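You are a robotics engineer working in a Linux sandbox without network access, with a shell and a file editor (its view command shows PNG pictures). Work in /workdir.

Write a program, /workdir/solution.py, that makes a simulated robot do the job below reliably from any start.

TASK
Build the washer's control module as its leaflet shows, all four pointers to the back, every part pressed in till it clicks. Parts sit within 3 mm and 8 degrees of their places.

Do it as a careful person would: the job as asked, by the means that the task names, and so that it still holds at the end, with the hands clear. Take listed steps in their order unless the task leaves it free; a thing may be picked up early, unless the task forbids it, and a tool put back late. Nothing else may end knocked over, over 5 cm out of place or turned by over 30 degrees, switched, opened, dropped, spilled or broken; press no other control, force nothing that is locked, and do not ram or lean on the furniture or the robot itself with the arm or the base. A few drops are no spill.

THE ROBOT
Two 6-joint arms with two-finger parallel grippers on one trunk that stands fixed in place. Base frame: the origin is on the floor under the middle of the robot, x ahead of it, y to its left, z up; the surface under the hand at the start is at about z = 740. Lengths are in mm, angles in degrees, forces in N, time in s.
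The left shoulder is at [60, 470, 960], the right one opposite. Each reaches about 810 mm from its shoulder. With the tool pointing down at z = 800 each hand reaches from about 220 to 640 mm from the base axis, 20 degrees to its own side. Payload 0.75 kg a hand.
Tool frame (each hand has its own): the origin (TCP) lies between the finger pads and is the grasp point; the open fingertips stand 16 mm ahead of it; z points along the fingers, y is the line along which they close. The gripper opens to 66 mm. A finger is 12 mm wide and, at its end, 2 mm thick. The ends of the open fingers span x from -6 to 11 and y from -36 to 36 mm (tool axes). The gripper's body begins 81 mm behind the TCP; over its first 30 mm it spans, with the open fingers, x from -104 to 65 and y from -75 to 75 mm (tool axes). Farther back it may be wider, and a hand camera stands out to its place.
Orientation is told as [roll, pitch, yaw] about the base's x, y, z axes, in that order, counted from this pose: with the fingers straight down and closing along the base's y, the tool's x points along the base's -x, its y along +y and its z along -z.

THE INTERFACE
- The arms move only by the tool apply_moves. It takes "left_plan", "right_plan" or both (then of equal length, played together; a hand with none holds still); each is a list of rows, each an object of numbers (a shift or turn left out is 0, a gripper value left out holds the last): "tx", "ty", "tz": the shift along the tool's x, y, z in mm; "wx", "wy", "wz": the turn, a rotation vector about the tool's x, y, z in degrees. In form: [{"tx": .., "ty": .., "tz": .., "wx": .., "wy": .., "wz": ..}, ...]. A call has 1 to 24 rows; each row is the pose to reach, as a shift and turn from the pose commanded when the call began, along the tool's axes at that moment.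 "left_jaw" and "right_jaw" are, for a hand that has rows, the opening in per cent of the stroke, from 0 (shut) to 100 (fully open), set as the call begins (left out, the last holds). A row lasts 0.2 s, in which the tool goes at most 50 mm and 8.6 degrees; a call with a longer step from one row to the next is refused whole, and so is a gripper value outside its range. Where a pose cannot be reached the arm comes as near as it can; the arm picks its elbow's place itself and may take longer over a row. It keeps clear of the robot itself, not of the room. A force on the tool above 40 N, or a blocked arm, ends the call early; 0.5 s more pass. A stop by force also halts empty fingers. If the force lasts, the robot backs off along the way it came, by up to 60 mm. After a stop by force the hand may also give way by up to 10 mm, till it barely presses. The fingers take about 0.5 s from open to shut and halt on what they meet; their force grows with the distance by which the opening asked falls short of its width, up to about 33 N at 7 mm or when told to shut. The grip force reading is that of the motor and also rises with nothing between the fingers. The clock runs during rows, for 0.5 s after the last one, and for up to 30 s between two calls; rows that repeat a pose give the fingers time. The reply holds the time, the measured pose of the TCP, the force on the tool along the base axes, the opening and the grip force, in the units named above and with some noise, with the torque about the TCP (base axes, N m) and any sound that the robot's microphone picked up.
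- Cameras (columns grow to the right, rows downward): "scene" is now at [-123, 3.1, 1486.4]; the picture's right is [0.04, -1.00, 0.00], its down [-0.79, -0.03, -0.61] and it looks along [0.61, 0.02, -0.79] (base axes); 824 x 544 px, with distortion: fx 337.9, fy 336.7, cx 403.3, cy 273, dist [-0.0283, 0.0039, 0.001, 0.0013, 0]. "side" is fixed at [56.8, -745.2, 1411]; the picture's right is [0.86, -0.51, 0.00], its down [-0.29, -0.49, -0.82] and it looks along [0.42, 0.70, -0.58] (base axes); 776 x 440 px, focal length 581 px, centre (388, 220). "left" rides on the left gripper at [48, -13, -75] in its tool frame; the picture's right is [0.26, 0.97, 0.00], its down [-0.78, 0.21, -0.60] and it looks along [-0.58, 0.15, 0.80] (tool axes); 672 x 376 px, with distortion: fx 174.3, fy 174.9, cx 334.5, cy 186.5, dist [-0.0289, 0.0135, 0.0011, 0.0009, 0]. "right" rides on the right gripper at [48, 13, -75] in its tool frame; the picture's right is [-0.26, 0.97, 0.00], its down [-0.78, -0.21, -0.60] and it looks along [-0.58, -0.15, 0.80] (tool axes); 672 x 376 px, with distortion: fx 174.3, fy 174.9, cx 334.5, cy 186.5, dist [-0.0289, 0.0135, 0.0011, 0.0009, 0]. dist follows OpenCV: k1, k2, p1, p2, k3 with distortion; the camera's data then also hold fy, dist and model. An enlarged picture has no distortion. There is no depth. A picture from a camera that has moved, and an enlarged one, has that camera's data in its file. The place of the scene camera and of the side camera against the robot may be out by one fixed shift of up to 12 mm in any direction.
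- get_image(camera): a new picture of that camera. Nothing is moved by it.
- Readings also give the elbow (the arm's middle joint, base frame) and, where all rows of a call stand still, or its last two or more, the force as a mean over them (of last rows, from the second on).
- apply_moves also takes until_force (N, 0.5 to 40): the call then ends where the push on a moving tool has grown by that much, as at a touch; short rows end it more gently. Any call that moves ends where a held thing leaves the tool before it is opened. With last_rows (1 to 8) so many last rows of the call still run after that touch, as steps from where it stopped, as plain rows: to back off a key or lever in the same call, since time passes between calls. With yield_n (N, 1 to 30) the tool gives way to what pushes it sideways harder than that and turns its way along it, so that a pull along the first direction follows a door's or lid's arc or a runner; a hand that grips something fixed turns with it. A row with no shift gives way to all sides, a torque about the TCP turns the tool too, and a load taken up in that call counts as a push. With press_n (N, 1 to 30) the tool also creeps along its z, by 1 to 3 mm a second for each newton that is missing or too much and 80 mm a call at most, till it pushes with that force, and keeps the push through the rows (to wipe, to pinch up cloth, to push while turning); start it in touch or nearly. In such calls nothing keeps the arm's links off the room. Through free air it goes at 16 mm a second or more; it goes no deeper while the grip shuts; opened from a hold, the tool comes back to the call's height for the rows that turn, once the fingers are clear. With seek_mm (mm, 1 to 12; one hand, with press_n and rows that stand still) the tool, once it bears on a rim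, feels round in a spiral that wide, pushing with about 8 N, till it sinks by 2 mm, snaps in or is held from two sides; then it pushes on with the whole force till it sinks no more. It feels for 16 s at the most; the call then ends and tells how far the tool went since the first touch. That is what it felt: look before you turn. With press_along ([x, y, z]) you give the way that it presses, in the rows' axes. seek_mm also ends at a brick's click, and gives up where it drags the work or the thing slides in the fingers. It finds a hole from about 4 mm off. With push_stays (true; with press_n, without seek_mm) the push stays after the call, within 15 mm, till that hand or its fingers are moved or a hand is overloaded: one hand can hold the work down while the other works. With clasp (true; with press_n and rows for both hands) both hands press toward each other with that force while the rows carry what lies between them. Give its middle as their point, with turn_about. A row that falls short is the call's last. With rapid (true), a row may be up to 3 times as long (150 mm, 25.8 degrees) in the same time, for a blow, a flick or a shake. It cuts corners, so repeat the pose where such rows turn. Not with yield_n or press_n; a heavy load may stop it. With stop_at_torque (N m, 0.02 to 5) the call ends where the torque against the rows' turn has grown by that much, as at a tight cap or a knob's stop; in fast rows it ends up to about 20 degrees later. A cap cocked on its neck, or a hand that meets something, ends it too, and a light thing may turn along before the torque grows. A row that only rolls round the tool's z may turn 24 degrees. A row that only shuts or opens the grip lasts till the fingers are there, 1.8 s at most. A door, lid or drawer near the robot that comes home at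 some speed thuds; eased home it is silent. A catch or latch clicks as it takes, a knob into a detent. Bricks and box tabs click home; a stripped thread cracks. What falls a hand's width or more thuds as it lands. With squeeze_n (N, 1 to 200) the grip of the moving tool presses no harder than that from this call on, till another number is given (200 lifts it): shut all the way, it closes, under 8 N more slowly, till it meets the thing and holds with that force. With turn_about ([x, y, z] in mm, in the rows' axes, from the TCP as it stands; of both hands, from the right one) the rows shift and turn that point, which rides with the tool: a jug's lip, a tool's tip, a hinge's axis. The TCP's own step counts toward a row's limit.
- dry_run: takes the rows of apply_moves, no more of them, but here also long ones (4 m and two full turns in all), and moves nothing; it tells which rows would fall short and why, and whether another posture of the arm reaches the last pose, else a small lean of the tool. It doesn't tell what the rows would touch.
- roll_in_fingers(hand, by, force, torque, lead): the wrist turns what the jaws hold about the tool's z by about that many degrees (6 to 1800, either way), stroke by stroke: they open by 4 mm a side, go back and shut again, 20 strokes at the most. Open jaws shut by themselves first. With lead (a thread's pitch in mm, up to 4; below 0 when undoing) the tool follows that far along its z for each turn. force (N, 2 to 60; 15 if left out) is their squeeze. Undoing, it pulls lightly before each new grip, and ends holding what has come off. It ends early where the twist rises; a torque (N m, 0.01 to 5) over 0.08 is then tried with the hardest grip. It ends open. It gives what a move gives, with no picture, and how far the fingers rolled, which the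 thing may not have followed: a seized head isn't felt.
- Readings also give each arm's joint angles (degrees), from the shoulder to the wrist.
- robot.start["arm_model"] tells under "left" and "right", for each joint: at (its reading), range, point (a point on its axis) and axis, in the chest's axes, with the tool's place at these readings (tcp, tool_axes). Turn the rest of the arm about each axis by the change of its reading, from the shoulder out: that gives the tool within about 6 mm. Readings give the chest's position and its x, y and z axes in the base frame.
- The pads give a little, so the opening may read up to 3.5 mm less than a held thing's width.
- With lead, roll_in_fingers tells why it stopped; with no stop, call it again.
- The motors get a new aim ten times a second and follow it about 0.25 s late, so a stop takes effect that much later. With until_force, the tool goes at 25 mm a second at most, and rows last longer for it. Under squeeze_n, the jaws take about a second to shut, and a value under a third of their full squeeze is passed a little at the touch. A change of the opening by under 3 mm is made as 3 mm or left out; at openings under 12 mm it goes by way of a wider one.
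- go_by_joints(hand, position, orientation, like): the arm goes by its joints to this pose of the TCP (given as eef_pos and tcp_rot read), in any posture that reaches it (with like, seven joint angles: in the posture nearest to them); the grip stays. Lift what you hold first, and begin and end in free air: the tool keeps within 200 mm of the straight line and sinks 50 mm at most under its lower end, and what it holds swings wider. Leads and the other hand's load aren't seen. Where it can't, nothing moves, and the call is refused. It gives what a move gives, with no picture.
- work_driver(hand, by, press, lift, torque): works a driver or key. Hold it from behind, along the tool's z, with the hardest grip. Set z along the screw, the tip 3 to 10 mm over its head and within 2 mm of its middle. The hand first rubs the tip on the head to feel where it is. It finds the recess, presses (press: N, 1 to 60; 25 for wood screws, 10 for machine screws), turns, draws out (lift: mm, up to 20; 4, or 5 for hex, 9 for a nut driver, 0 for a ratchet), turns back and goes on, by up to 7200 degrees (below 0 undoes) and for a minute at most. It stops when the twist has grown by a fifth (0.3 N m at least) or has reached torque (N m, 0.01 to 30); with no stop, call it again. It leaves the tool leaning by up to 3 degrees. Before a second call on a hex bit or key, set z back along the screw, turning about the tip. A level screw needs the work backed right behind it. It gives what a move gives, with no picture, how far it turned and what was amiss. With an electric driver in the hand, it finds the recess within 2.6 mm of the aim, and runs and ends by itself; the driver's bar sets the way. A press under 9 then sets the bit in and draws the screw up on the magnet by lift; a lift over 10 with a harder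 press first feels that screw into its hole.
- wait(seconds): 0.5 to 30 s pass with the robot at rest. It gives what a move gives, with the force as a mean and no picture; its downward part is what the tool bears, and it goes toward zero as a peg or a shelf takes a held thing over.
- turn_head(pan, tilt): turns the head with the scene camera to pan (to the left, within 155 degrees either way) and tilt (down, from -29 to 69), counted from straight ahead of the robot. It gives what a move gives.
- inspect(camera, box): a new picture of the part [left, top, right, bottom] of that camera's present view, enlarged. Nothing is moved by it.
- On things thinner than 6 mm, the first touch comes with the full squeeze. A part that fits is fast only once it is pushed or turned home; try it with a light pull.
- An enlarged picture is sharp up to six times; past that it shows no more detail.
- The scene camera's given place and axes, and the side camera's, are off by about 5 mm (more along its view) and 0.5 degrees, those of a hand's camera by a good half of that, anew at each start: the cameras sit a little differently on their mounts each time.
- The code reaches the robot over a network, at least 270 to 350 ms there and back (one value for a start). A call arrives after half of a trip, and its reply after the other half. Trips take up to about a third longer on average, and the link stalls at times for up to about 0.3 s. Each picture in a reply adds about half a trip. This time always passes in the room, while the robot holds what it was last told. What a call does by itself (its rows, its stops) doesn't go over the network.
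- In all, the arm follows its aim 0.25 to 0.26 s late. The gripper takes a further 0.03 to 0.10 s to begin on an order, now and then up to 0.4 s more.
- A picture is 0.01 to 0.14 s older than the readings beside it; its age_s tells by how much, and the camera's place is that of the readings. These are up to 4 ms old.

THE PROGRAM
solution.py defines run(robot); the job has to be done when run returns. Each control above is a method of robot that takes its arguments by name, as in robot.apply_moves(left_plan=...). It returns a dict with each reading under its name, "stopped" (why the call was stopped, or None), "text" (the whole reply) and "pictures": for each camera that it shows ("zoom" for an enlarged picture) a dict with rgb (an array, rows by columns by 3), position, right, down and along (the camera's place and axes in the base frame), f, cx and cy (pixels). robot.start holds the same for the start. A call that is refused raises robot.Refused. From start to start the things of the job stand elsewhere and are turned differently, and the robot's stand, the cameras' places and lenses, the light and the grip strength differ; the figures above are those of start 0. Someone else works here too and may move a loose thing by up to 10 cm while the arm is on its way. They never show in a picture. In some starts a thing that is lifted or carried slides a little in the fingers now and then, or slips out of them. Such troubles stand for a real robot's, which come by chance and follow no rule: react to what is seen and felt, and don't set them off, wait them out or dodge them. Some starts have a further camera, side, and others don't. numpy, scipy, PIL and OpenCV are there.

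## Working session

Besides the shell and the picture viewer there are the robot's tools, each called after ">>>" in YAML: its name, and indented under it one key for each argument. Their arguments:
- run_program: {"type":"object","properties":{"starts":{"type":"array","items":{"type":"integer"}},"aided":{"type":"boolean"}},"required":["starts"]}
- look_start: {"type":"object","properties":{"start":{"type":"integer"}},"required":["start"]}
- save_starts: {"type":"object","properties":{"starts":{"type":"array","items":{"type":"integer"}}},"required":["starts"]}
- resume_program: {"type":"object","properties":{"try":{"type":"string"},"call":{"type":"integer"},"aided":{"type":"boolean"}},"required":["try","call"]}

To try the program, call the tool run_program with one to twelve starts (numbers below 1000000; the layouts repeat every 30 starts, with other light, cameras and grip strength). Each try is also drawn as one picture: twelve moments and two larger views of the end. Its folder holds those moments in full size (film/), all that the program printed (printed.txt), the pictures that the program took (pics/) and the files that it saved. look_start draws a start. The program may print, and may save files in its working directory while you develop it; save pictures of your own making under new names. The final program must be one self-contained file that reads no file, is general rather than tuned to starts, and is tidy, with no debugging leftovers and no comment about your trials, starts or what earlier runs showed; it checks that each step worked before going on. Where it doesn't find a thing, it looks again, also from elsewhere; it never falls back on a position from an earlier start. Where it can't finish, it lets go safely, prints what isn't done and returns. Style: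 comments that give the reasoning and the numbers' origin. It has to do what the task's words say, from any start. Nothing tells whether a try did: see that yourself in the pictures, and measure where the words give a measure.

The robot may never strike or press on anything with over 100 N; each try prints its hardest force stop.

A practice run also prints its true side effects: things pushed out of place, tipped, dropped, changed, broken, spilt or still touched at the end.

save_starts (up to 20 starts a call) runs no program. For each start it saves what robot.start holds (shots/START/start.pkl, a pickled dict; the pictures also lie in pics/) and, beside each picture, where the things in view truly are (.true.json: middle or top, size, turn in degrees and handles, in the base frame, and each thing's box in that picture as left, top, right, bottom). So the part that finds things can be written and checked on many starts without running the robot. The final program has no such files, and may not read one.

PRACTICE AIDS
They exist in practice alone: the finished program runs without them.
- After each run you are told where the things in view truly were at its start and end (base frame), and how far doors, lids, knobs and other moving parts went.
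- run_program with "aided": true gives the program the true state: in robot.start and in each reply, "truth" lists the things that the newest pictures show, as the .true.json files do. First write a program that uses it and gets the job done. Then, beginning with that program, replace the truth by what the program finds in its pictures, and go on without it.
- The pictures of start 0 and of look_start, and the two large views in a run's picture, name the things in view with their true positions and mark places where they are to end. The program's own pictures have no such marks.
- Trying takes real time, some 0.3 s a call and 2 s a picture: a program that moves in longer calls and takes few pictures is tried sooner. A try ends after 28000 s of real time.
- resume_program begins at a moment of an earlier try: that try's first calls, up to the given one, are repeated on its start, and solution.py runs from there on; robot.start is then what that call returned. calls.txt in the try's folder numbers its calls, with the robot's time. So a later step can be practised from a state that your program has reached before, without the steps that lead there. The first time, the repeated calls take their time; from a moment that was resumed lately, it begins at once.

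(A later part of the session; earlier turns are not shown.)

```bash
cd /workdir && cat src/e_arm.py src/f_bench.py
```

```text
# ---------------------------------------------------------------------------------------------
# The arms: kinematics, what their readings are out by, and moves that allow for their friction.
# ---------------------------------------------------------------------------------------------

class Trouble(Exception):
    """A step did not go as planned; the job looks again and goes on from what it sees."""


# Link lengths and joint ranges as robot.start["arm_model"] gives them. The ranges keep a margin of
# 6 degrees, but for the shoulder's forward end, which is needed for the farthest parts.
UPPER_ARM, ELBOW_OFFSET, FOREARM, HAND = 300.0, 59.55, 300.0, 200.0
JOINT_LOW = np.array([-169, -98, 8, -169, -99, -169.0])
JOINT_HIGH = np.array([169, 69, 172, 169, 120, 169.0])
LINK_TO_TOOL = np.array([[0, 0, 1.0], [0, 1, 0], [-1, 0, 0]])
HAND_BULK = np.array([corner for box in HAND_BOXES + (((-25, -25, -230), (25, 25, -170)),)
                      for corner in itertools.product(*zip(*box))], float)
JOINT_GIVE = np.array([0.3, 0.2, 0.2, 0.5, 0.25, 0.5])  # degrees per N m, measured by pressing
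STROKE = 66.0
ROW_STEP, ROW_TURN = 46.0, 8.0  # a little under what one row may do


def about(axis, angles):
    """Rotation matrices about the x, y or z axis, for an array of angles."""
    c, s = np.cos(np.radians(angles)), np.sin(np.radians(angles))
    R = np.zeros(np.shape(angles) + (3, 3))
    i, j = (axis + 1) % 3, (axis + 2) % 3
    R[..., axis, axis], R[..., i, i], R[..., j, j], R[..., j, i], R[..., i, j] = 1, c, c, s, -s
    return R


def between(A, B, count):
    """Poses on the straight way from A to B, B included."""
    way = turn_of(inverse(A) @ B)
    return [pose(A[:3, :3] @ rot(way * k / count), A[:3, 3] + (B[:3, 3] - A[:3, 3]) * k / count)
            for k in range(1, count + 1)]


def rows_needed(A, B, step=ROW_STEP, turn=ROW_TURN):
    length, angle = distance(A, B)
    return int(max(length / step, angle / turn)) + 1


class Arm:
    """One arm. Joint angles and poses are the true ones unless they are called read or aimed."""

    def __init__(self, robot, name):
        self.robot, self.name, self.side = robot, name, (1 if name == "right" else -1)
        model = robot.start["arm_model"][name]
        self.shoulder = np.array(robot.start["chest position"]).round() + model["point"][1]
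        self.offsets = np.zeros(6)  # true less read joint angles
        self.base = np.eye(4)       # the arm's true stand against its given one
        self.mount = np.eye(4)      # the camera's true place against its given one, in tool axes
        self.picture = robot.start["pictures"][name]
        self.clicks = 0             # how often something was heard to snap in
        self.take(robot.start)
        self.camera = inverse(self.given_pose(self.read)) @ View(self.picture).T
        self.aim = self.given_pose(self.read)
        self.white = np.full(3, 200.0)  # how white looks to its camera
        self.learnt = np.zeros((2, 6))  # what the lag is out by, turning backward and forward
        self.load = 0.0                 # the weight in the fingers, in N
        self.limit = np.inf             # the x that the hand's body stays before as it travels

    # Kinematics

    def forward(self, q):
        return self.base @ self.given_pose(q)

    def joints(self, T):
        return self.given_joints(inverse(self.base) @ T)

    def given_pose(self, q):
        """The tool's pose as the robot reckons it."""
        q, s = np.asarray(q, float), self.side
        R = about(2, s * q[0]) @ about(1, q[1])
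        place = self.shoulder + R @ (ELBOW_OFFSET, 0, UPPER_ARM)
        R = R @ about(1, q[2] - 90)
        place = place + R[:, 0] * FOREARM
        R = R @ about(0, s * q[3]) @ about(1, q[4]) @ about(0, s * q[5])
        return pose(R @ LINK_TO_TOOL, place + R[:, 0] * HAND)

    def given_joints(self, T):
        """The joint angles of one pose or many, elbow up and wrist bent down; NaN out of reach."""
        wrist = T[..., :3, 3] - HAND * T[..., :3, 2] - self.shoulder
        waist = np.degrees(np.arctan2(wrist[..., 1], wrist[..., 0]))
        upper, skew = np.hypot(UPPER_ARM, ELBOW_OFFSET), np.degrees(np.arctan2(ELBOW_OFFSET,
                                                                              UPPER_ARM))
        cosine = ((wrist ** 2).sum(-1) - upper ** 2 - FOREARM ** 2) / (2 * upper * FOREARM)
        bend = np.arccos(np.where(np.abs(cosine) < 1, cosine, np.nan))
        lean = np.degrees(np.arctan2(np.hypot(wrist[..., 0], wrist[..., 1]), wrist[..., 2])
                          - np.arctan2(FOREARM * np.sin(bend), upper + FOREARM * np.cos(bend)))
        forearm = about(2, waist) @ about(1, lean + np.degrees(bend) - 90)
        M = np.swapaxes(forearm, -1, -2) @ T[..., :3, :3] @ LINK_TO_TOOL.T
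        return np.stack([self.side * waist, lean - skew, np.degrees(bend) + skew,
                         self.side * np.degrees(np.arctan2(M[..., 1, 0], -M[..., 2, 0])),
                         np.degrees(np.arccos(M[..., 0, 0].clip(-1, 1))),
                         self.side * np.degrees(np.arctan2(M[..., 0, 1], M[..., 0, 2]))], -1)

    def strain(self, T, slack=0.0):
        """0 for an easy pose, more toward a straight elbow or wrist, infinite out of reach.

        A slack of 1 uses up some of the safety margins."""
        q = self.joints(T)
        read = q - self.offsets
        with np.errstate(invalid="ignore"):
            fits = ((read > JOINT_LOW - 2 * slack) & (read < JOINT_HIGH + 2 * slack)).all(-1)
            fits &= (q[..., 2] > 29 - 5 * slack) & (q[..., 4] > 12 - 3 * slack) \
                & (np.abs(q[..., 3]) < 115 + 15 * slack)
        # The robot keeps its hands off its own stand, which reaches to about x = 180 and z = 830,
        # and off the arm's foot.
        bulk = np.einsum("...ij,kj->...ki", T[..., :3, :3], HAND_BULK) + T[..., None, :3, 3]
        fits &= ~(((bulk[..., 0] < 200 - 7 * slack) & (bulk[..., 2] < 855 - 7 * slack))
                  | (np.linalg.norm((bulk - self.shoulder)[..., :2], axis=-1) < 130 - 7 * slack)
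                  ).any(-1)
        cost = ((48 - q[..., 2]).clip(0) / 14) ** 2 + ((30 - q[..., 4]).clip(0) / 14) ** 2 \
            + ((np.abs(q[..., 3]) - 70).clip(0) / 35) ** 2 + ((read[..., 1] - 62).clip(0) / 5) ** 2
        return np.where(fits, cost, np.inf)

    def jacobian(self, q):
        """The TCP's shift (mm) and turn (degrees) in base axes for a degree of each joint."""
        T = self.forward(q)
        moved = [self.forward(q + 0.01 * step) for step in np.eye(6)]
        return 100 * np.array([np.r_[M[:3, 3] - T[:3, 3], turn_of(M @ inverse(T))]
                               for M in moved]).T

    def torques(self, q):
        """Each joint's torque, in N m, that pushes the TCP down with 1 N."""
        return -self.jacobian(q)[2] * 180 / np.pi / 1000

    def lag(self, q, way):
        """Aim less reading of joints that turn backward (-1) or forward (1), or rest easy (0).

        Weight bends the joints, and friction gives each a play in which it sticks. For the shoulder
        both grow with the wrist's reach. The figures are fitted to aims and readings in free air."""
        lean, bend = np.radians(q[1:3])
        reach = (ELBOW_OFFSET * np.cos(lean) + UPPER_ARM * np.sin(lean)
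                 + FOREARM * np.sin(lean + bend)) / 1000
        middle = self.learnt.mean(0) + (0, -0.3 - 2.2 * reach, -0.45, 0, 0.1, 0)
        play = (self.learnt[1] - self.learnt[0]) / 2 \
            + (0.15, 0.4 + 1.5 * reach, 0.48, 0.13, 0.27, 0.13)
        sag = JOINT_GIVE * self.torques(q) * self.load if self.load else 0
        return middle + play * way - sag

    def aim_at(self, q, way=0.0):
        return self.given_pose(q - self.offsets + self.lag(q, way))

    # Readings

    def take(self, reply):
        self.reply = reply
        self.clicks += "snap" in reply.get("text", "")
        turn = Rotation.from_euler("xyz", reply[self.name + "_tcp_rot"], degrees=True).as_matrix()
        self.read = self.given_joints(pose(turn @ TOOL_DOWN, reply[self.name + "_eef_pos"]))
        if np.isnan(self.read).any():
            self.read = np.delete(reply[self.name + "_joint angles"], 2)
        self.opening = reply[self.name + "_opening"]
        self.force = np.array(reply[self.name + "_contact_force"], float)

    @property
    def q(self):
        return self.read + self.offsets

    @property
    def T(self):
        return self.forward(self.q)

    def look(self, point, size):
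        """An enlarged picture that spans size mm, top to bottom, around a point."""
        eye = self.eye(self.read)
        view = View(self.robot.inspect(camera=self.name, box=zoom_box(
            self.picture, apply(inverse(eye), point), size))["pictures"]["zoom"])
        # The picture's own pose is a millimetre off the readings, so these alone are used.
        view.read, view.opening, view.white = self.read, self.opening, self.white
        self.locate(view)
        return view

    def eye(self, read):
        return self.forward(read + self.offsets) @ self.mount @ self.camera

    def locate(self, view):
        """Gives a picture of this hand's camera its true pose, and the fingers that stand in it."""
        view.tool, view.T = self.forward(view.read + self.offsets), self.eye(view.read)
        view.covers = [(fingers_shape(view.opening), view.tool, 1.5)]

    # Moves

    def play(self, aims, opening=None):
        """Sends aimed poses as rows, in as few calls as may be. The opening is in mm."""
        if np.isnan(aims).any():
            raise Trouble(f"the {self.name} arm's way leads out of its reach")
        rows = []
        for before, aim in zip([self.aim, *aims], aims):
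            rows += between(before, aim, rows_needed(before, aim))
        while rows:
            back = inverse(self.aim)
            count = next((k for k, row in enumerate(rows[:24]) if
                          k and np.linalg.norm(turn_of(back @ row)) > 160), min(len(rows), 24))
            plan = {self.name + "_plan": [
                dict(zip(("tx", "ty", "tz", "wx", "wy", "wz"), motion_of(back @ row).tolist()))
                for row in rows[:count]]}
            if opening is not None:
                plan[self.name + "_jaw"] = float(np.clip(100 * opening / STROKE, 0, 100))
            self.take(self.robot.apply_moves(**plan))
            self.aim, rows = rows[count - 1], rows[count:]
            if self.reply["stopped"]:
                self.aim = self.aim_at(self.q)
                raise Trouble(f"the {self.name} arm was stopped: {self.reply['stopped']}")

    def follow(self, path, opening=None, learn=True):
        """Goes through a list of joint angles, and learns from where the arm comes to rest.

        The slack is taken up first, so that all joints start together. At the end the aim returns
        to the middle of the play: otherwise the joints would creep on."""
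        steps = np.diff([self.q, *path], axis=0)
        ways = (steps / 0.06).clip(-1, 1)
        aims = [self.aim_at(q, way) for q, way in zip([self.q, *path], [ways[0], *ways])]
        self.play(aims + aims[-1:] * 2 + [self.aim_at(path[-1])], opening)
        print("      follow", len(aims), (self.forward(path[-1]) - self.T)[:3, 3], path[-1] - self.q, ways[-1])  # DEV
        if distance(self.forward(path[-1]), self.T)[0] > 20:
            raise Trouble(f"the {self.name} arm fell short")
        if learn and not self.load:
            miss = (path[-1] - self.q).clip(-0.5, 0.5)
            self.learnt += 0.1 * miss * [steps[-1] < -0.3, steps[-1] > 0.3]

    def line(self, start, end, step=40.0):
        """The joint angles along the straight way between two poses."""
        return list(self.joints(np.array(between(start, end, rows_needed(start, end, step, 7.0)))))

    def glide(self, *poses, step=40.0, opening=None, learn=True):
        """Goes straight from pose to pose, by at most step mm in a row."""
        self.follow([q for A, B in zip([self.T, *poses], poses) for q in self.line(A, B, step)],
                    opening, learn)

    def settle(self, T, point=TIP, tolerance=(0.7, 0.7, 0.9), tries=6):
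        """Corrects until a point that rides with the tool is where the pose T has it.

        Each move errs by some tenths of a millimetre, so this may take a few."""
        extra = np.zeros(6)
        for attempt in range(tries + 1):
            miss = apply(T, point) - apply(self.T, point)
            print("      settle", miss, round(distance(T, self.T)[1], 2))  # DEV
            close = np.linalg.norm(miss / tolerance) < 1 and distance(T, self.T)[1] < 1.0
            if close or attempt == tries:
                return close
            # Keep the small turn that the tool has: then fewer joints have to reverse.
            turned = self.T if distance(T, self.T)[1] < 0.6 else T
            goal = self.joints(shift(apply(T, point) - apply(turned, point)) @ turned)
            way = ((goal - self.q) / 0.06).clip(-1, 1)
            self.play([self.aim_at(goal + extra, way)] * 3 + [self.aim_at(goal + extra)])
            extra = 0.7 * extra + 0.3 * (goal - self.q).clip(-0.4, 0.4)

    def cleared(self, T, height):
        """A pose raised until the whole hand is above a height, and drawn back from the limit."""
        bulk = apply(T, HAND_BULK)
        lowest = min(bulk[:, 2].min(), apply(T, TIP)[2])
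        return shift(min(self.limit - bulk[:, 0].max(), 0), 0, max(height - lowest, 0)) @ T

    def travel(self, T, height, opening=None):
        """Goes up until the hand is above a height, over to a pose, and down to it."""
        here = self.T
        start, end = self.cleared(here, height), self.cleared(T, height)
        first, last = self.joints(start), self.joints(end)
        if np.isnan(first + last).any():
            raise Trouble(f"the {self.name} arm cannot rise far enough")
        path = self.line(here, start) if distance(here, start)[0] > 1 else []
        # Between the two, the joints turn evenly and the hand is raised where that makes it dip.
        count = max(rows_needed(start, end, 38.0, 7.0), int(np.abs(last - first).max() / 9) + 1)
        for k in range(1, count + 1):
            q = first + (last - first) * k / count
            raised = self.joints(self.cleared(self.forward(q), height))
            path.append(raised if np.abs(raised - q).max() < 30 else q)
        if distance(end, T)[0] > 1:
            path += self.line(end, T, 25.0)
        self.follow(path, opening)

    def jump(self, T):
        """Goes to a pose in free air by the robot's own means, which makes the aim known again."""
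        angles = Rotation.from_matrix(T[:3, :3] @ TOOL_DOWN).as_euler("xyz", degrees=True)
        self.take(self.robot.go_by_joints(hand=self.name, position=T[:3, 3].tolist(),
                                          orientation=angles.tolist(),
                                          like=np.insert(self.given_joints(T), 2, 0).tolist()))
        self.aim = T

    def pushing(self, q, force, aside=(0.0, 0.0)):
        """The aim that pushes down with a force from the joint angles q, or from beside them.

        The joints give like springs, so each is aimed ahead by what its share of the force needs.
        Aiming the tool straight down instead would push sideways nearly as hard. Only the shoulder
        has to overcome its friction; the other joints stay in the middle of their play."""
        step = np.linalg.solve(self.jacobian(q), np.r_[aside, 0, 0, 0, 0])
        way = (step / 0.06).clip(-1, 1)
        way[1] = 1
        return self.aim_at(q + step + JOINT_GIVE * self.torques(q) * force, way)

    def arc(self):
        """How the fingertips move, for each mm that they sink, if only the shoulder turns."""
        swing = self.jacobian(self.q)[:, 1]
        way = swing[:3] + np.cross(np.radians(swing[3:]), self.T[:3, :3] @ TIP)
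        return way / -way[2], 1 / -way[2]

    def dip(self, depth):
        """Sinks by the shoulder alone. The other joints stay stuck, so that none of them errs."""
        alone = np.eye(6)[1]
        q, turn = self.q, alone * depth * self.arc()[1]
        self.play([self.aim_at(q + turn * share, alone) for share in (0, 0.5, 1, 1, 1)])

    def relax(self, opening=None, rows=2):
        """Rests where it is, pushing on nothing, and sets the opening meanwhile."""
        self.play([self.aim_at(self.q)] * rows, opening)


def zoom_box(picture, point, size):
    """The box in a camera's plain picture that spans size mm around a point in its axes."""
    height, width = picture["rgb"].shape[:2]
    flat = point[:2] / max(point[2], 1.0)
    k1, k2 = picture["dist"][:2] if picture.get("dist") is not None else (0, 0)
    square = min(flat @ flat, 4.0)
    centre = flat * (1 + k1 * square + k2 * square ** 2) * picture["f"] \
        + (picture["cx"], picture["cy"])
    span = size * picture["f"] * np.linalg.norm(point) / max(point[2], 1.0) ** 2
    half = np.array([width, height]) / 2 * np.clip(span / height, 1 / 6, 0.9)
    centre = np.clip(centre, half, np.array([width, height]) - half)
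    return np.r_[centre - half, centre + half].round().astype(int).tolist()
# ---------------------------------------------------------------------------------------------
# Finding the tray, and calibrating the arms on it.
# ---------------------------------------------------------------------------------------------

TABLE_HEIGHT = 740.0  # roughly, as the task gives it; the calibration measures the tray's own
SURVEYED = rectangle(-45, 0, 0, 470, 900)  # the tray and the table around it
STAGE = Shape().add(TRAY, np.eye(4))
for _name, _kind in CARRIERS.items():
    STAGE.add(_kind.shape, STAND_PLACES[_name])


def tool_pose(tip, azimuth=0.0, lean=0.0, roll=0.0):
    """The tool with its fingertips at a point, leaning from straight down toward an azimuth.

    At roll 0 the hand camera is on the low side of a leaning tool."""
    R = about(2, azimuth) @ about(1, -lean) @ TOOL_DOWN @ about(2, roll)
    return pose(R, np.asarray(tip, float) - R @ TIP)


def park_pose(arm):
    """Beside the tray, out of the scene camera's sight of it and out of the other arm's way."""
    return tool_pose(arm.shoulder + (270, -70 * arm.side, 30), -15 * arm.side)


def plain_pixels(picture, points):
    """Where points lie in a camera's plain picture, with its distortion."""
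    axes = np.array([picture["right"], picture["down"], picture["along"]])
    seen = (np.asarray(points, float) - picture["position"]) @ axes.T
    flat = seen[..., :2] / np.maximum(seen[..., 2:], 1.0)
    k1, k2 = picture["dist"][:2] if picture.get("dist") is not None else (0, 0)
    square = (flat ** 2).sum(-1, keepdims=True).clip(0, 4)
    return flat * (1 + k1 * square + k2 * square ** 2) * picture["f"] \
        + (picture["cx"], picture["cy"])


def mosaic(robot, picture, points):
    """One sharp view of the scene camera around some points, joined from enlarged pictures."""
    size = np.array(picture["rgb"].shape[1::-1])
    zoom = min(6.0, 2100 / picture["f"])  # about 0.45 mm to a pixel
    uv = plain_pixels(picture, points)
    low, high = uv.min(0).clip(0, size), uv.max(0).clip(0, size)
    tile = np.ceil(size / zoom)
    counts = np.ceil((high - low - 5) / (tile - 5)).clip(1).astype(int)
    starts = [np.linspace(low[k], high[k] - tile[k], counts[k]) if counts[k] > 1
              else np.array([(low[k] + high[k] - tile[k]) / 2]) for k in (0, 1)]
    tiles = []
    for corner in itertools.product(*starts):
        corner = np.clip(np.round(corner), 0, size - tile)
        box = np.r_[corner, corner + tile].astype(int).tolist()
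        tiles.append(robot.inspect(camera="scene", box=box)["pictures"]["zoom"])
    f = tiles[0]["f"]
    origins = np.array([-np.array([t["cx"], t["cy"]]) * f / t["f"] for t in tiles])
    centre = -origins.min(0).round()
    whole = tuple((origins.max(0) + centre + size).astype(int).tolist())
    rgb = np.zeros(whole[::-1] + (3,), np.uint8)
    for t, origin in zip(tiles, origins):
        M = np.c_[np.eye(2) * f / t["f"], origin + centre]
        cv2.warpAffine(np.ascontiguousarray(t["rgb"]), M, whole, rgb, cv2.INTER_LINEAR,
                       cv2.BORDER_TRANSPARENT)
    return View(dict(tiles[0], rgb=rgb, cx=centre[0], cy=centre[1]))


def find_mat(view):
    """The tray's rough pose: the large blue rectangle at the table's height, or None."""
    scale, origin = 4.0, np.array([100.0, -900.0])
    grid = np.stack(np.meshgrid(np.arange(250), np.arange(450), indexing="ij"), -1)
    level = TABLE_HEIGHT + MAT_HEIGHT
    uv = view.project(np.dstack([grid * scale + origin, np.full(grid.shape[:2], level)]))
    red, green, blue = np.moveaxis(view.colours(uv), -1, 0)
    for blueness in (1.25, 1.15, 1.35, 1.05):  # the light's colour varies; the wood is under 0.8
        mask = (blue > blueness * red) & (green > red) & view.inside(uv)
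        mask = cv2.morphologyEx(mask.astype(np.uint8), cv2.MORPH_OPEN, np.ones((3, 3), np.uint8))
        count, labels, stats, _ = cv2.connectedComponentsWithStats(mask)
        for label in 1 + np.flatnonzero(stats[1:, cv2.CC_STAT_AREA] > 3000):
            cells = np.argwhere(labels == label) * scale + origin
            middle, sides, angle = cv2.minAreaRect(cells.astype(np.float32))
            if np.abs(np.sort(sides) - (MAT_BACK - MAT_FRONT, 2 * MAT_SIDE)).max() < 50:
                yaw = (angle + (90 if sides[0] > sides[1] else 0) + 90) % 180 - 90
                return shift(*middle, level) @ spin(yaw) @ shift(-(MAT_BACK + MAT_FRONT) / 2)
    return None


def refit(views, shape, T, spread, covers=(), enough=0.88, hop=3.5):
    """Fits a shape, then hops aside: a fit may have settled on the next edge of several alike."""
    best = fit(views, shape, T, spread, covers, (10, 8, 6, 4, 3, 2, 1.5))
    for _ in range(3):
        if best[1] > enough:
            break
        hops = [fit(views, shape, best[0] @ shift(way * hop), spread, covers, (6, 4, 3, 2, 1.5), T)
                for way in (EX, -EX, EY, -EY, EZ, -EZ)]
        better = max(hops, key=lambda result: result[1])
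        if better[1] < best[1] + 0.01:
            break
        best = better
    return best


def search(view, shape, T, reach, spread, covers=(), turns=(-4, -2, 0, 2, 4), depths=(0,)):
    """Fits a shape whose pose may be out by reach pixels, and by some turns and depths."""
    sight = unit(T[:3, 3] - view.T[:3, 3])
    guesses = [shift(sight * depth) @ T @ spin(turn) for turn in turns for depth in depths]
    fits = [fit([view], shape, guess, spread, covers, (10, 8, 6, 4, 3, 2))
            for guess in [T] + [found for _, found in slide(view, shape, guesses, reach, covers, 4)[:3]]]
    return refit([view], shape, max(fits, key=lambda result: result[1])[0], spread, covers)


# Views for the calibration: a point of the tray (its y counts toward the arm's own side), and the
# tool's azimuth (counted inward), lean and roll. They span the postures that the job uses.
CALIBRATION_VIEWS = (((-20, 170), 20, 20, 0), ((-40, 170), 30, 0, 90), ((-70, 230), -60, 35, 0),
                     ((-70, 240), 110, 40, 0), ((-50, 90), 45, 40, 0), ((-10, 100), 0, 42, 180),
                     ((-30, 50), 80, 30, 180), ((-50, 220), 40, 5, -90))


def calibration_pose(arm, tray, height, target, azimuth, lean, roll):
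    """A reachable pose whose camera looks past the fingers at the target, or as near as may be."""
    point = apply(tray, (target[0], -arm.side * target[1], 0))
    R = tool_pose((0, 0, 0), arm.side * azimuth, lean, arm.side * roll)[:3, :3]
    for pull in np.arange(0, 300, 15.0):
        aim = point + pull * unit((arm.shoulder + (330, 150 * arm.side, 0) - point) * (1, 1, 0))
        for gap in np.arange(150, 400, 10.0):
            T = pose(R, aim - R @ (arm.camera[:3, 3] + gap * unit((-0.2, 0, 1))))
            if apply(T, hand_points(66))[:, 2].min() > height:
                break
        if arm.strain(T) < 3:
            return T, aim
    return None


def sighting(view, tray, found, doubt):
    """What a fit of the tray tells: the read joint angles, the camera's pose, and its weights."""
    seen = inverse(view.T) @ found
    carry = np.kron(np.eye(2), seen[:3, :3])  # from the tray's axes to the camera's
    carry[:3, 3:] = np.cross(seen[:3, 3], seen[:3, :3].T).T * np.pi / 180
    doubt = 4 * carry @ doubt @ carry.T + np.diag([0.3, 0.3, 0.3, 0.08, 0.08, 0.08]) ** 2
    return view.read, tray @ inverse(seen), np.linalg.inv(np.linalg.cholesky(doubt))


def solve_calibration(arm, sightings):
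    """Finds the joints' offsets, the camera's mount and the stand that explain the sightings.

    Returns by how much each is missed, in mm and degrees."""
    # The task tells of 2 to 6 degrees at the hand, of some 3 mm and 0.3 degrees at its camera, and
    # of up to 12 mm for the scene camera, by which the tray was placed.
    doubt = np.array([3, 3, 3, 3, 3, 3, 3, 3, 3, 0.4, 0.4, 0.4, 12, 12, 12, 0.3, 0.3])

    def misses(x):
        arm.offsets, arm.mount = x[:6], nudge(x[6:12])
        arm.base = shift(arm.shoulder) @ nudge(np.r_[x[12:], 0]) @ shift(-arm.shoulder)
        return np.array([motion_of(inverse(arm.eye(read)) @ eye) for read, eye, _ in sightings])

    def weighed(x):
        return np.r_[np.concatenate([s[2] @ miss for s, miss in zip(sightings, misses(x))]),
                     x / doubt]

    x = least_squares(weighed, np.zeros(17), x_scale=doubt, loss="soft_l1").x
    return misses(least_squares(weighed, x, x_scale=doubt, loss="cauchy", f_scale=2.0).x)


def calibrate(arm, tray, stage):
    """Shows the tray to the hand's camera from several sides, and fits the arm's errors to that."""
    views, sightings = [], []
    for target in CALIBRATION_VIEWS:
        rough = len(sightings) < 3  # until then the hand may be 30 mm from where it is read
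        height = tray[2, 3] + (90 if rough else 60)
        found = calibration_pose(arm, tray, height, *target)
        if found is None:
            continue
        arm.travel(found[0], height + 10)
        view = arm.look(found[1], 200)
        views.append(view)
        T, share, doubt = search(view, stage, tray, 120 if rough else 40, (10, 10, 10, 3, 3, 3),
                                 (), (-3, 0, 3), (-12, 0, 12) if rough else (0,))
        if share > 0.6:
            sightings.append(sighting(view, tray, T, doubt))
            solve_calibration(arm, sightings)
    # A fit may have gone astray while little was known; now each starts from what all agree on.
    for _ in range(2):
        sightings = []
        for view in views:
            arm.locate(view)
            T, share, doubt = fit([view], stage, tray, (4, 4, 4, 1, 1, 1))
            if share > 0.7:
                sightings.append(sighting(view, tray, T, doubt))
        if len(sightings) < 5:
            return False
        misses = solve_calibration(arm, sightings)
    arm.white = white_of(views, tray)
    print(arm.name, len(sightings), np.linalg.norm(misses[:, :3], axis=1).round(1))  # DEV
    return np.median(np.linalg.norm(misses[:, :3], axis=1)) < 1.5
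```

```bash
cd /workdir && cat src/g_parts.py
```

```text
# ---------------------------------------------------------------------------------------------
# The relief of all that stands on the table.
# ---------------------------------------------------------------------------------------------

class Relief:
    """Heights in cells of 1 mm. The hand comes down from above, so they tell all it can meet."""

    ORIGIN, SIZE = np.array([200, -640]), (720, 1280)

    def __init__(self, z):
        self.z = np.full(self.SIZE, z, np.float32)  # a level, or another relief's heights

    def add(self, shape, T):
        for corners, planes, _ in shape.solids:
            corners, normals = apply(T, corners), planes[:, :3] @ T[:3, :3].T
            low = np.floor(corners[:, :2].min(0) - self.ORIGIN).astype(int).clip(0, self.SIZE)
            high = np.ceil(corners[:, :2].max(0) - self.ORIGIN + 1).astype(int).clip(0, self.SIZE)
            x = np.arange(low[0], high[0])[:, None] + self.ORIGIN[0] - T[0, 3]
            y = np.arange(low[1], high[1])[None, :] + self.ORIGIN[1] - T[1, 3]
            top, bottom = corners[:, 2].max(), corners[:, 2].min()
            for (nx, ny, nz), offset in zip(normals, planes[:, 3]):
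                # Upright faces count as very steep; 0.3 mm more keeps thin pins from dropping out.
                z = T[2, 3] - (nx * x + ny * y + offset - 0.3 * (1 - abs(nz))) \
                    / (nz if abs(nz) > 1e-3 else 1e-3)
                top, bottom = (top, np.maximum(bottom, z)) if nz < -1e-3 \
                    else (np.minimum(top, z), bottom)
            window = self.z[low[0]:high[0], low[1]:high[1]]
            np.maximum(window, np.where(top >= bottom, top, 0), out=window, casting="unsafe")
        return self

    def grown(self, margin):
        disc = cv2.getStructuringElement(cv2.MORPH_ELLIPSE, (2 * margin + 1,) * 2)
        return Relief(cv2.dilate(self.z, disc))

    def under(self, points):
        i = np.rint(points[..., 0] - self.ORIGIN[0]).astype(int).clip(0, self.SIZE[0] - 1)
        j = np.rint(points[..., 1] - self.ORIGIN[1]).astype(int).clip(0, self.SIZE[1] - 1)
        return self.z[i, j]

    def gap(self, points):
        """How far a set of points, or each of several sets, could sink."""
        return (points[..., 2] - self.under(points)).min(-1)


# ---------------------------------------------------------------------------------------------
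# Finding loose parts: by colour, then by silhouette, then by edges.
# ---------------------------------------------------------------------------------------------

# Colours against white, measured in pictures: the mean and the spread of log(red / green),
# log(blue / green) and log(brightness).
COLOURS = {"mat": ((-0.22, 0.12, -0.4), (0.05, 0.04, 0.4)),
           "wood": ((0.16, -0.26, -0.25), (0.05, 0.06, 0.35)),
           "black": ((-0.03, 0.05, -1.6), (0.13, 0.12, 0.33)),
           "blue": ((-0.56, 0.57, -0.5), (0.15, 0.10, 0.45)),
           "red": ((0.85, -0.06, -0.55), (0.22, 0.08, 0.55)),
           "orange": ((0.46, -0.68, -0.3), (0.08, 0.16, 0.5)),
           "yellow": ((0.11, -0.77, -0.25), (0.06, 0.18, 0.4)),
           "green": ((-0.66, -0.45, -0.6), (0.16, 0.14, 0.45)),
           "cream": ((0.015, -0.12, -0.25), (0.03, 0.04, 0.45)),
           "white": ((-0.015, 0.015, -0.15), (0.035, 0.03, 0.35)),
           "brass": ((0.02, -0.33, -1.1), (0.12, 0.16, 0.4))}
MAT_COLOUR = np.array([0.505, 0.635, 0.725])  # the steadiest measure of a camera's white
NAMES = list(COLOURS) + ["grey"]
FLOOR, HIDDEN = 100, 101  # more values of a backdrop than the colours' numbers
GRAIN = 0.6               # mm to a pixel while silhouettes are compared


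def colour_shares(rgb, white):
    """For each colour, how likely each pixel has it."""
    level = np.log(rgb.astype(np.float32) / np.float32(white) + 0.04)
    features = (level[..., 0] - level[..., 1], level[..., 2] - level[..., 1], level.max(-1))
    odds = {}
    for name, (means, spreads) in COLOURS.items():
        square = sum(((f - m) / s) ** 2 for f, m, s in zip(features, means, spreads))
        odds[name] = (1 + square / 8) ** -5.5 / float(np.prod(spreads))  # a bell with wide skirts
    total = sum(odds.values()) + 0.3
    return {name: odd / total for name, odd in odds.items()}


def white_of(views, tray):
    """How white looks to a camera, from the mat in its pictures."""
    grid = apply(tray, [(x, y, 0) for x in range(-200, 90, 8) for y in range(-340, 340, 8)])
    seen = []
    for view in views:
        uv = view.project(grid)
        seen.append(view.colours(uv[view.inside(uv) & (apply(inverse(view.T), grid)[:, 2] > 0)]))
    rgb = np.vstack(seen)[:, 0]
    return np.median(rgb[(rgb[:, 2] > 1.15 * rgb[:, 0]) & (rgb[:, 1] > 60)], 0) / MAT_COLOUR


def backdrop(view, things):
    """The depths and the colours' numbers that the known things, as (shape, pose), would show."""
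    depth = np.full((view.height, view.width), 1e5, np.float32)
    labels = np.full(depth.shape, FLOOR, np.uint8)
    for shape, T in things:
        view.cast(shape, T, depth, labels, lambda c: FLOOR if c == "mat" else NAMES.index(c))
    for shape, T, _ in view.covers:
        view.cast(shape, T, depth, labels, lambda c: HIDDEN)
    labels[view.rgb.max(2) == 0] = HIDDEN  # outside the picture
    return depth, labels


def near_mask(mask, reach):
    return cv2.dilate(mask.astype(np.uint8), np.ones((2 * reach + 1,) * 2, np.uint8)) > 0


class Spot:
    """The surroundings of a point in one view, ready to be compared with poses of a part."""

    def __init__(self, view, point, things, size=76.0):
        self.view = view.facing(point, size, GRAIN)
        coarse = np.linalg.norm(point - view.T[:3, 3]) / view.f > 0.3
        self.sharp = view.facing(point, size, 0.3 if coarse else 0.2)
        self.shares = colour_shares(self.view.rgb, view.white)
        self.depth, self.behind = backdrop(self.view, things)
        self.maps = {}

    def evidence(self, kind):
        """One layer for each of the kind's colours: from 1 where it shows to -1 where it does not.

        It is near 0 where something else may stand before the part, or would look the same."""
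        if kind.name not in self.maps:
            shares, layers = self.shares, []
            hidden = near_mask(self.behind == HIDDEN, 2)
            floor = shares["mat"] + shares["wood"]
            against = np.where(near_mask(self.behind != FLOOR, 1), 0.3, 0.4 + 0.6 * floor)
            for colour in kind.colours:
                p = shares[colour]
                if colour == "brass":  # pins are thin and take on their surroundings' colour
                    p = np.maximum(p, 0.6 * (1 - floor - shares[kind.colour]).clip(0))
                elif colour == kind.colour:  # across print and highlights
                    p = cv2.morphologyEx(p, cv2.MORPH_CLOSE, np.ones((5, 5), np.uint8))
                same = near_mask(self.behind == NAMES.index(colour), 2)
                layer = np.where(hidden, 0, np.where(same, 0.5 * (p - 0.5).clip(None, 0),
                                                     p - (1 - p) * against))
                # Pins and marks are small but tell which way the part lies: they count more. What
                # the body earns where they are is theirs too, so that they are not a loss.
                layers.append(1.5 * layer + layers[0].clip(0) if layers else layer)
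            self.maps[kind.name] = np.dstack(layers).astype(np.float32)
        return self.maps[kind.name]

    def gain(self, kind, T):
        """The area, in square mm, that a pose explains less that which speaks against it."""
        image = np.zeros(self.behind.shape, np.uint8)
        self.view.cast(kind.shape, T, self.depth + 0.5, image, lambda c: 1 + kind.colours.index(c))
        evidence = self.evidence(kind)
        around = near_mask(image, 5) & ~near_mask(image, 2)  # the colour should end with the part
        return GRAIN ** 2 * (sum(evidence[image == k + 1, k].sum() for k in range(len(kind.colours)))
                             - 0.6 * evidence[around, 0].clip(0).sum())

    def shown(self, kind, T):
        """The share of a pose's silhouette that nothing known hides."""
        images = np.zeros((2, *self.behind.shape), np.uint8)
        for image, depth in zip(images, (self.depth + 0.5, np.full_like(self.depth, 1e5))):
            self.view.cast(kind.shape, T, depth, image, lambda c: 1)
        return images[0, self.behind != HIDDEN].sum() / max(images[1].sum(), 1)

    def slide(self, kind, T, reach):
        """Slides a rough drawing of a pose across the picture: the best gain, its middle's ray."""
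        image = np.zeros(self.behind.shape, np.uint8)
        height = apply(inverse(T), self.view.T[:3, 3])[2]
        for corners, _, colour in sorted(kind.shape.solids,  # they are stacked along Z
                                         key=lambda solid: -abs(height - solid[0][:, 2].mean())):
            self.view.paint(image, apply(T, corners), 1 + kind.colours.index(colour))
        u, v, width, height = cv2.boundingRect(image)
        if not width:
            return -np.inf, None
        left, top = max(u - reach, 0), max(v - reach, 0)
        drawing = image[v:v + height, u:u + width, None] == 1 + np.arange(len(kind.colours))
        gains = cv2.matchTemplate(
            self.evidence(kind)[top:v + height + reach, left:u + width + reach],
            drawing.astype(np.float32), cv2.TM_CCORR)
        _, gain, _, (du, dv) = cv2.minMaxLoc(gains)
        middle = self.view.project(apply(T, kind.middle)) + (left + du - u, top + dv - v)
        return gain * GRAIN ** 2, self.view.rays(middle)


def any_turns(count):
    """Evenly spread orientations, by the super-Fibonacci spiral."""
    s = np.arange(count) + 0.5
    r, a, b = np.sqrt(s / count), 2 * np.pi * s / np.sqrt(2), 2 * np.pi * s / 1.533751168755
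    rest = np.sqrt(1 - r ** 2)
    turns = Rotation.from_quat(np.c_[r * np.sin(a), r * np.cos(a), rest * np.sin(b),
                                     rest * np.cos(b)]).as_matrix()
    return turns


def landings(kind, R, eye, ray, relief):
    """The poses, with the part's middle on a ray, in which it just touches what is below."""
    turned = pose(R) @ shift(-kind.middle)
    heights = np.arange(TABLE_HEIGHT + 75, TABLE_HEIGHT, -0.5)
    middles = eye + ray * ((heights - eye[2]) / min(ray[2], -0.1))[:, None]
    gaps = relief.gap(apply(turned, kind.probes) + middles[:, None])
    touching = np.flatnonzero((gaps[:-1] > 0) & (gaps[1:] <= 0))
    return [shift(middles[k] - EZ * max(gaps[k + 1], -0.5) * (gaps[k] < 1) + ray * 0.3) @ turned
            for k in touching]


def judge(kind, T, spots, spread, covers):
    """Fits a pose by its edges. Returns its worth (square mm explained, on average) and the pose."""
    T, share, _ = fit([spot.sharp for spot in spots], kind.shape, T, spread, covers, (5, 3, 2))
    gain = np.mean([spot.gain(kind, T) for spot in spots])
    return gain + 0.7 * kind.area * (share - 0.7), T


def spread_for(T, across, up, tilt, yaw):
    """A covariance that is given in the base's axes, in those of a pose."""
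    carry = np.kron(np.eye(2), T[:3, :3].T)
    return carry @ np.diag(np.array([across, across, up, tilt, tilt, yaw]) ** 2) @ carry.T


def best_pose(kind, spots, point, relief, covers, anyhow=False, reach=16):
    """Looks for a part near a point: resting on a face or, with anyhow, leaning in any way."""
    spot, eye = spots[0], spots[0].view.T[:3, 3]
    if anyhow:
        turns = [R for R in any_turns(500 if kind.round else 1400) if kind.round or R[2, 0] > 0]
    else:
        turns = [about(2, yaw) @ rest[:3, :3] for k, rest in enumerate(kind.rests)
                 for yaw in np.arange(0, 180 if abs(rest[2, 2]) > 0.99 and not kind.round else 360,
                                      12.0 if k == 0 or not kind.round else 45.0)]
    slid = [(*spot.slide(kind, pose(R, point) @ shift(-kind.middle), int(reach / GRAIN)), R)
            for R in turns]
    slid.sort(key=lambda item: -item[0])
    found, tried = [], []
    for gain, ray, R in slid[:60]:
        if len(tried) == (10 if anyhow else 5) or gain < max(0.7 * slid[0][0], 0.1 * kind.area):
            break
        if any(np.trace(R.T @ other) > 2.87 for other in tried):  # within 20 degrees
            continue
        tried.append(R)
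        for T in landings(kind, R, eye, ray, relief):
            if anyhow:
                found.append(judge(kind, T, spots, spread_for(T, 3, 1.5, 12, 12), covers))
                continue
            lowest = apply(T, kind.probes)[:, 2].min()
            if relief.under(apply(T, kind.middle)) > lowest - 1.5:
                worth, T = judge(kind, T, spots, spread_for(T, 2.5, 0.3, 0.7, 8), covers)
                # What is rare has to explain more: lying on top of something, or upside down, or
                # a knob that doesn't stand.
                rarity = 0.07 * (lowest > TABLE_HEIGHT + MAT_HEIGHT + 3) \
                    + (0.12 * (R[2, 2] < 0.9) if kind.round else 0.04 * (R[2, 2] < -0.9))
                found.append((worth - rarity * kind.area, T))
    return max(found, key=lambda item: item[0], default=(-np.inf, None))


# ---------------------------------------------------------------------------------------------
# The bench: where everything is believed to be.
# ---------------------------------------------------------------------------------------------

LEAFLET_X = 165.0  # the leaflet leans back from a foot that is 50 mm or more behind the mat
NEEDED = collections.Counter(name for name, _, _ in itertools.chain(*STEPS))


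def sliding(A, B):
    """The level motion that gives pose A the place and the yaw of pose B."""
    return shift(*B[:2, 3]) @ spin(heading(B[:3, 0]) - heading(A[:3, 0])) @ shift(*-A[:2, 3])


class Part:
    def __init__(self, kind, T, worth=1.0):
        self.kind, self.worth = kind, worth  # worth: about 1 for a part in plain sight
        self.holder, self.own = None, T      # what it has been put into, and its pose on that
        self.clicked, self.punches = False, 0

    @property
    def T(self):
        return self.own if self.holder is None else self.holder.T @ self.own

    @property
    def middle(self):
        return apply(self.T, self.kind.middle)

    @property
    def root(self):
        return self if self.holder is None else self.holder.root

    def slide_to(self, T):
        """Takes over the place and the yaw of a pose, with all that it is built into."""
        self.root.own = sliding(self.T, T) @ self.root.own

    def alike(self, T):
        """Of a pose and its half turn, if that is as good, the one nearer to the present pose."""
        if self.kind.pins and (self.T[:3, :2] * T[:3, :2]).sum() < 0:
            return T @ spin(180)
        return T


class Bench:
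    def __init__(self, tray):
        self.level, self.limit = tray[2, 3], tray[0, 3] + LEAFLET_X
        self.stand = Part(Kind("tray", TRAY, [((0, 0, 0), (0, 0, 0))], 0.0), tray)
        self.ground = Relief(self.level - MAT_HEIGHT).add(TRAY, tray)
        self.carriers = {name: Part(kind, tray @ STAND_PLACES[name])
                         for name, kind in CARRIERS.items()}
        self.parts = []
        self.shunned = []  # the (arm, tool pose) at which something has gone wrong

    @property
    def tray(self):
        return self.stand.T

    def things(self, *without):
        """All that is known, as (shape, pose), but for some parts or carriers."""
        return [(part.kind.shape, part.T) for part in
                [self.stand, *self.carriers.values(), *self.parts] if part not in without]

    def relief(self, *without):
        relief = Relief(self.ground.z)
        for shape, T in self.things(self.stand, *without):
            relief.add(shape, T)
        return relief

    def clearance(self, points, relief=None, above=1.0):
        """How far points are from all that stands on the mat, and from the mat's edge."""
        z = (relief or self.ground).z - self.level
        free = ((z < above) & (z > -3)).astype(np.uint8)
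        return Relief(cv2.distanceTransform(free, cv2.DIST_L2, 5)).under(points)

    def covers(self, view, point, *without, reach=45.0):
        """The solids that may stand between a camera and what is near a point."""
        sight, shape = unit(view.T[:3, 3] - point), Shape()
        for thing, T in self.things(*without):
            for solid in thing.solids:
                corners = apply(T, solid[0]) - point
                radius = np.linalg.norm(np.ptp(corners, axis=0)) / 2
                middle = corners.mean(0)
                if np.linalg.norm(middle - sight * max(middle @ sight, 0)) < radius + reach:
                    single = Shape()
                    single.solids = [solid]
                    shape.add(single, T)
        return [(shape, np.eye(4), 0.0)]

    def identify(self, kinds, views, point, *without, guess=None, relief=None):
        """The part, of one of some kinds, that best explains what views show near a point."""
        things, relief = self.things(*without), relief or self.relief(*without)
        spots = [Spot(view, point, things) for view in views]
        covers = self.covers(views[0], point, *without)
        found = []
        for kind in kinds:
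            found.append((*best_pose(kind, spots, point, relief, covers), kind))
            for top, _ in NESTS if kind.pins else ():
                T = self.tray @ shift(top)
                if np.linalg.norm(T[:2, 3] - point[:2]) < 25:
                    found.append((*judge(kind, T, spots, (1.5, 2, 0.5, 2, 2, 8), covers), kind))
        if guess is not None:
            kind, T = guess.kind, guess.T
            worth, T = judge(kind, T, spots, spread_for(T, 1.5, 0.5, 2, 4), covers)
            found.append((worth + 0.04 * kind.area, T, kind))
        worth, T, kind = max(found, key=lambda item: item[0])
        if 0.05 * kind.area < worth < 0.85 * kind.area:
            for kind in kinds:  # leaning on something is rare: it has to explain clearly more
                worth, T = best_pose(kind, spots, point, relief, covers, anyhow=True)
                found.append((worth - (0.16 if kind.round else 0.09) * kind.area, T, kind))
        worth, T, kind = max(found, key=lambda item: item[0])
        return Part(kind, T, worth / kind.area)

    def loose(self, name=None):
        return [part for part in self.parts if part.holder is None and name in (None, part.kind.name)]

    def missing(self):
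        return NEEDED - collections.Counter(part.kind.name for part in self.parts)

    def patches(self, view, colours):
        """Patches of some colours that nothing known explains, largest first: (colour, point)."""
        gap = np.linalg.norm(view.T[:3, 3] - view.on_level(
            np.array([view.width, view.height]) / 2, self.level))
        small = view.scaled(min(gap / view.f / 0.9, 1))  # about 0.9 mm to a pixel
        shares, behind = colour_shares(small.rgb, view.white), backdrop(small, self.things())[1]
        found = []
        for colour in colours:
            mask = (shares[colour] > 0.5) & ~near_mask(behind == NAMES.index(colour), 3) \
                & ~near_mask(behind == HIDDEN, 4)
            if colour == "black":  # shadows lie along and under things
                mask &= (shares[colour] > 0.9) & ~near_mask(behind != FLOOR, 4)
            mask = cv2.morphologyEx(mask.astype(np.uint8), cv2.MORPH_OPEN, np.ones((4, 4), np.uint8))
            count, _, stats, middles = cv2.connectedComponentsWithStats(mask)
            for area, uv in zip(stats[1:, cv2.CC_STAT_AREA], middles[1:]):
                point = small.on_level(uv, self.level + 8)
                x, y, _ = apply(inverse(self.tray), point)
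                if 25 < area < 6000 and -262 < x < 230 and abs(y) < 480 \
                        and self.ground.under(point) < self.level + 25:
                    found.append((area, colour, point))
        return [item[1:] for item in sorted(found, key=lambda item: -item[0])]

    def built(self, holder, *without):
        """A carrier's shape with all that has been put into it, and those parts."""
        shape, parts = Shape().add(holder.kind.shape, np.eye(4)), []
        for part in [*self.carriers.values(), *self.parts]:
            if part.holder is holder and part not in without:
                inner, more = self.built(part, *without)
                shape.add(inner, part.own, 0.5)
                parts += [part, *more]
        return shape, parts

    def review(self, view, held=None):
        """Follows the tray and the carriers to where a view shows them, and forgets the loose
        parts that are not where they were."""
        self.follow_tray(view)
        for carrier in self.carriers.values():
            if carrier.holder is None and carrier is not held:
                self.follow(carrier, view)
        for part in self.loose():
            if part is not held:
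                spot = Spot(view, part.middle, self.things(part))
                worth, _ = judge(part.kind, part.T, [spot], spread_for(part.T, 1.5, 0.5, 1.5, 4),
                                 self.covers(view, part.middle, part))
                shown = spot.shown(part.kind, part.T)
                if shown > 0.35 and worth < (0.5 * shown - 0.25) * part.kind.area:
                    print("forgets", part.kind.name, worth / part.kind.area, shown)  # DEV
                    self.parts.remove(part)

    def follow_tray(self, view):
        """The tray is loose too, and what lies on it goes along."""
        covers = [(shape, T, 1.0) for shape, T in self.things(self.stand)]
        T, share, _ = refit([view], TRAY, self.tray, (5, 5, 0.2, 0.05, 0.05, 1), covers, 0.8)
        if share < 0.7:
            T, share, _ = search(view, TRAY, self.tray, 150, (8, 8, 0.2, 0.05, 0.05, 2), covers)
        off, turned = distance(T, self.tray)
        print("follows tray %.2f" % share, motion_of(inverse(self.tray) @ T))  # DEV
        if share > 0.6 and (off > 0.8 or turned > 0.15):
            change = sliding(self.tray, T)
            for part in [*self.carriers.values(), *self.parts]:
                if part.holder is None and self.ground.under(part.middle) > self.level - 1:
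                    part.own = change @ part.own
            self.stand.own = change @ self.tray
            self.ground = Relief(self.level - MAT_HEIGHT).add(TRAY, self.tray)

    def follow(self, carrier, view):
        shape = self.built(carrier)[0]
        T, share, _ = refit([view], shape, carrier.T, (3, 3, 0.5, 0.4, 0.4, 2), enough=0.8)
        print("follows %s %.2f" % (carrier.kind.name, share), motion_of(inverse(carrier.T) @ T))  # DEV
        if share > 0.75:
            carrier.slide_to(T)
            return
        # Someone has moved it, or it has fallen: it may lie on the mat, or lean on something.
        found, low = [(T, share)], self.level - shape.corners[:, 2].min()
        for z in (low, low + 10) if carrier.kind.entry else (low,):
            guesses = [shift(*carrier.T[:2, 3], z) @ spin(turn) for turn in range(-180, 180, 4)]
            for _, guess in slide(view.scaled(0.4), shape, guesses, 150, stride=2)[:4]:
                guess = shift(view.on_level(view.project(guess[:3, 3]), z)) \
                    @ spin(heading(guess[:3, 0]))
                found.append(refit([view], shape, guess, (5, 5, 0.7, 1, 1, 4), enough=0.8)[:2])
                T, share, _ = refit([view], shape, guess, (5, 5, 4, 5, 8, 4), enough=0.8)
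                found.append((T, share - 0.05))
        T, share = max(found, key=lambda item: item[1])
        print("   search %.2f" % share, motion_of(inverse(carrier.T) @ T))  # DEV
        if share > found[0][1] + 0.03 and share > 0.62:
            carrier.own = T
        elif found[0][1] > 0.62:
            carrier.slide_to(found[0][0])

    def discover(self, view, least=0.4):
        """Adds the missing parts that a view shows."""
        for _ in range(3):  # parts that touch make one patch: each round takes one of them
            missing, relief = self.missing(), self.relief()
            kinds = [KINDS[name] for name in missing]
            found = [self.identify([kind for kind in kinds if kind.colour == colour], [view], point,
                                   relief=relief)
                     for colour, point in self.patches(view, {kind.colour for kind in kinds})]
            count = len(self.parts)
            for part in sorted(found, key=lambda part: -part.worth * part.kind.area ** 0.3):
                if part.worth > least and self.missing()[part.kind.name] and all(
                        np.linalg.norm(np.cross(other.middle - part.middle,
                                                unit(part.middle - view.T[:3, 3]))) > 10
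                        for other in self.parts):
                    self.parts.append(part)
            if count == len(self.parts) or not self.missing():
                return
```

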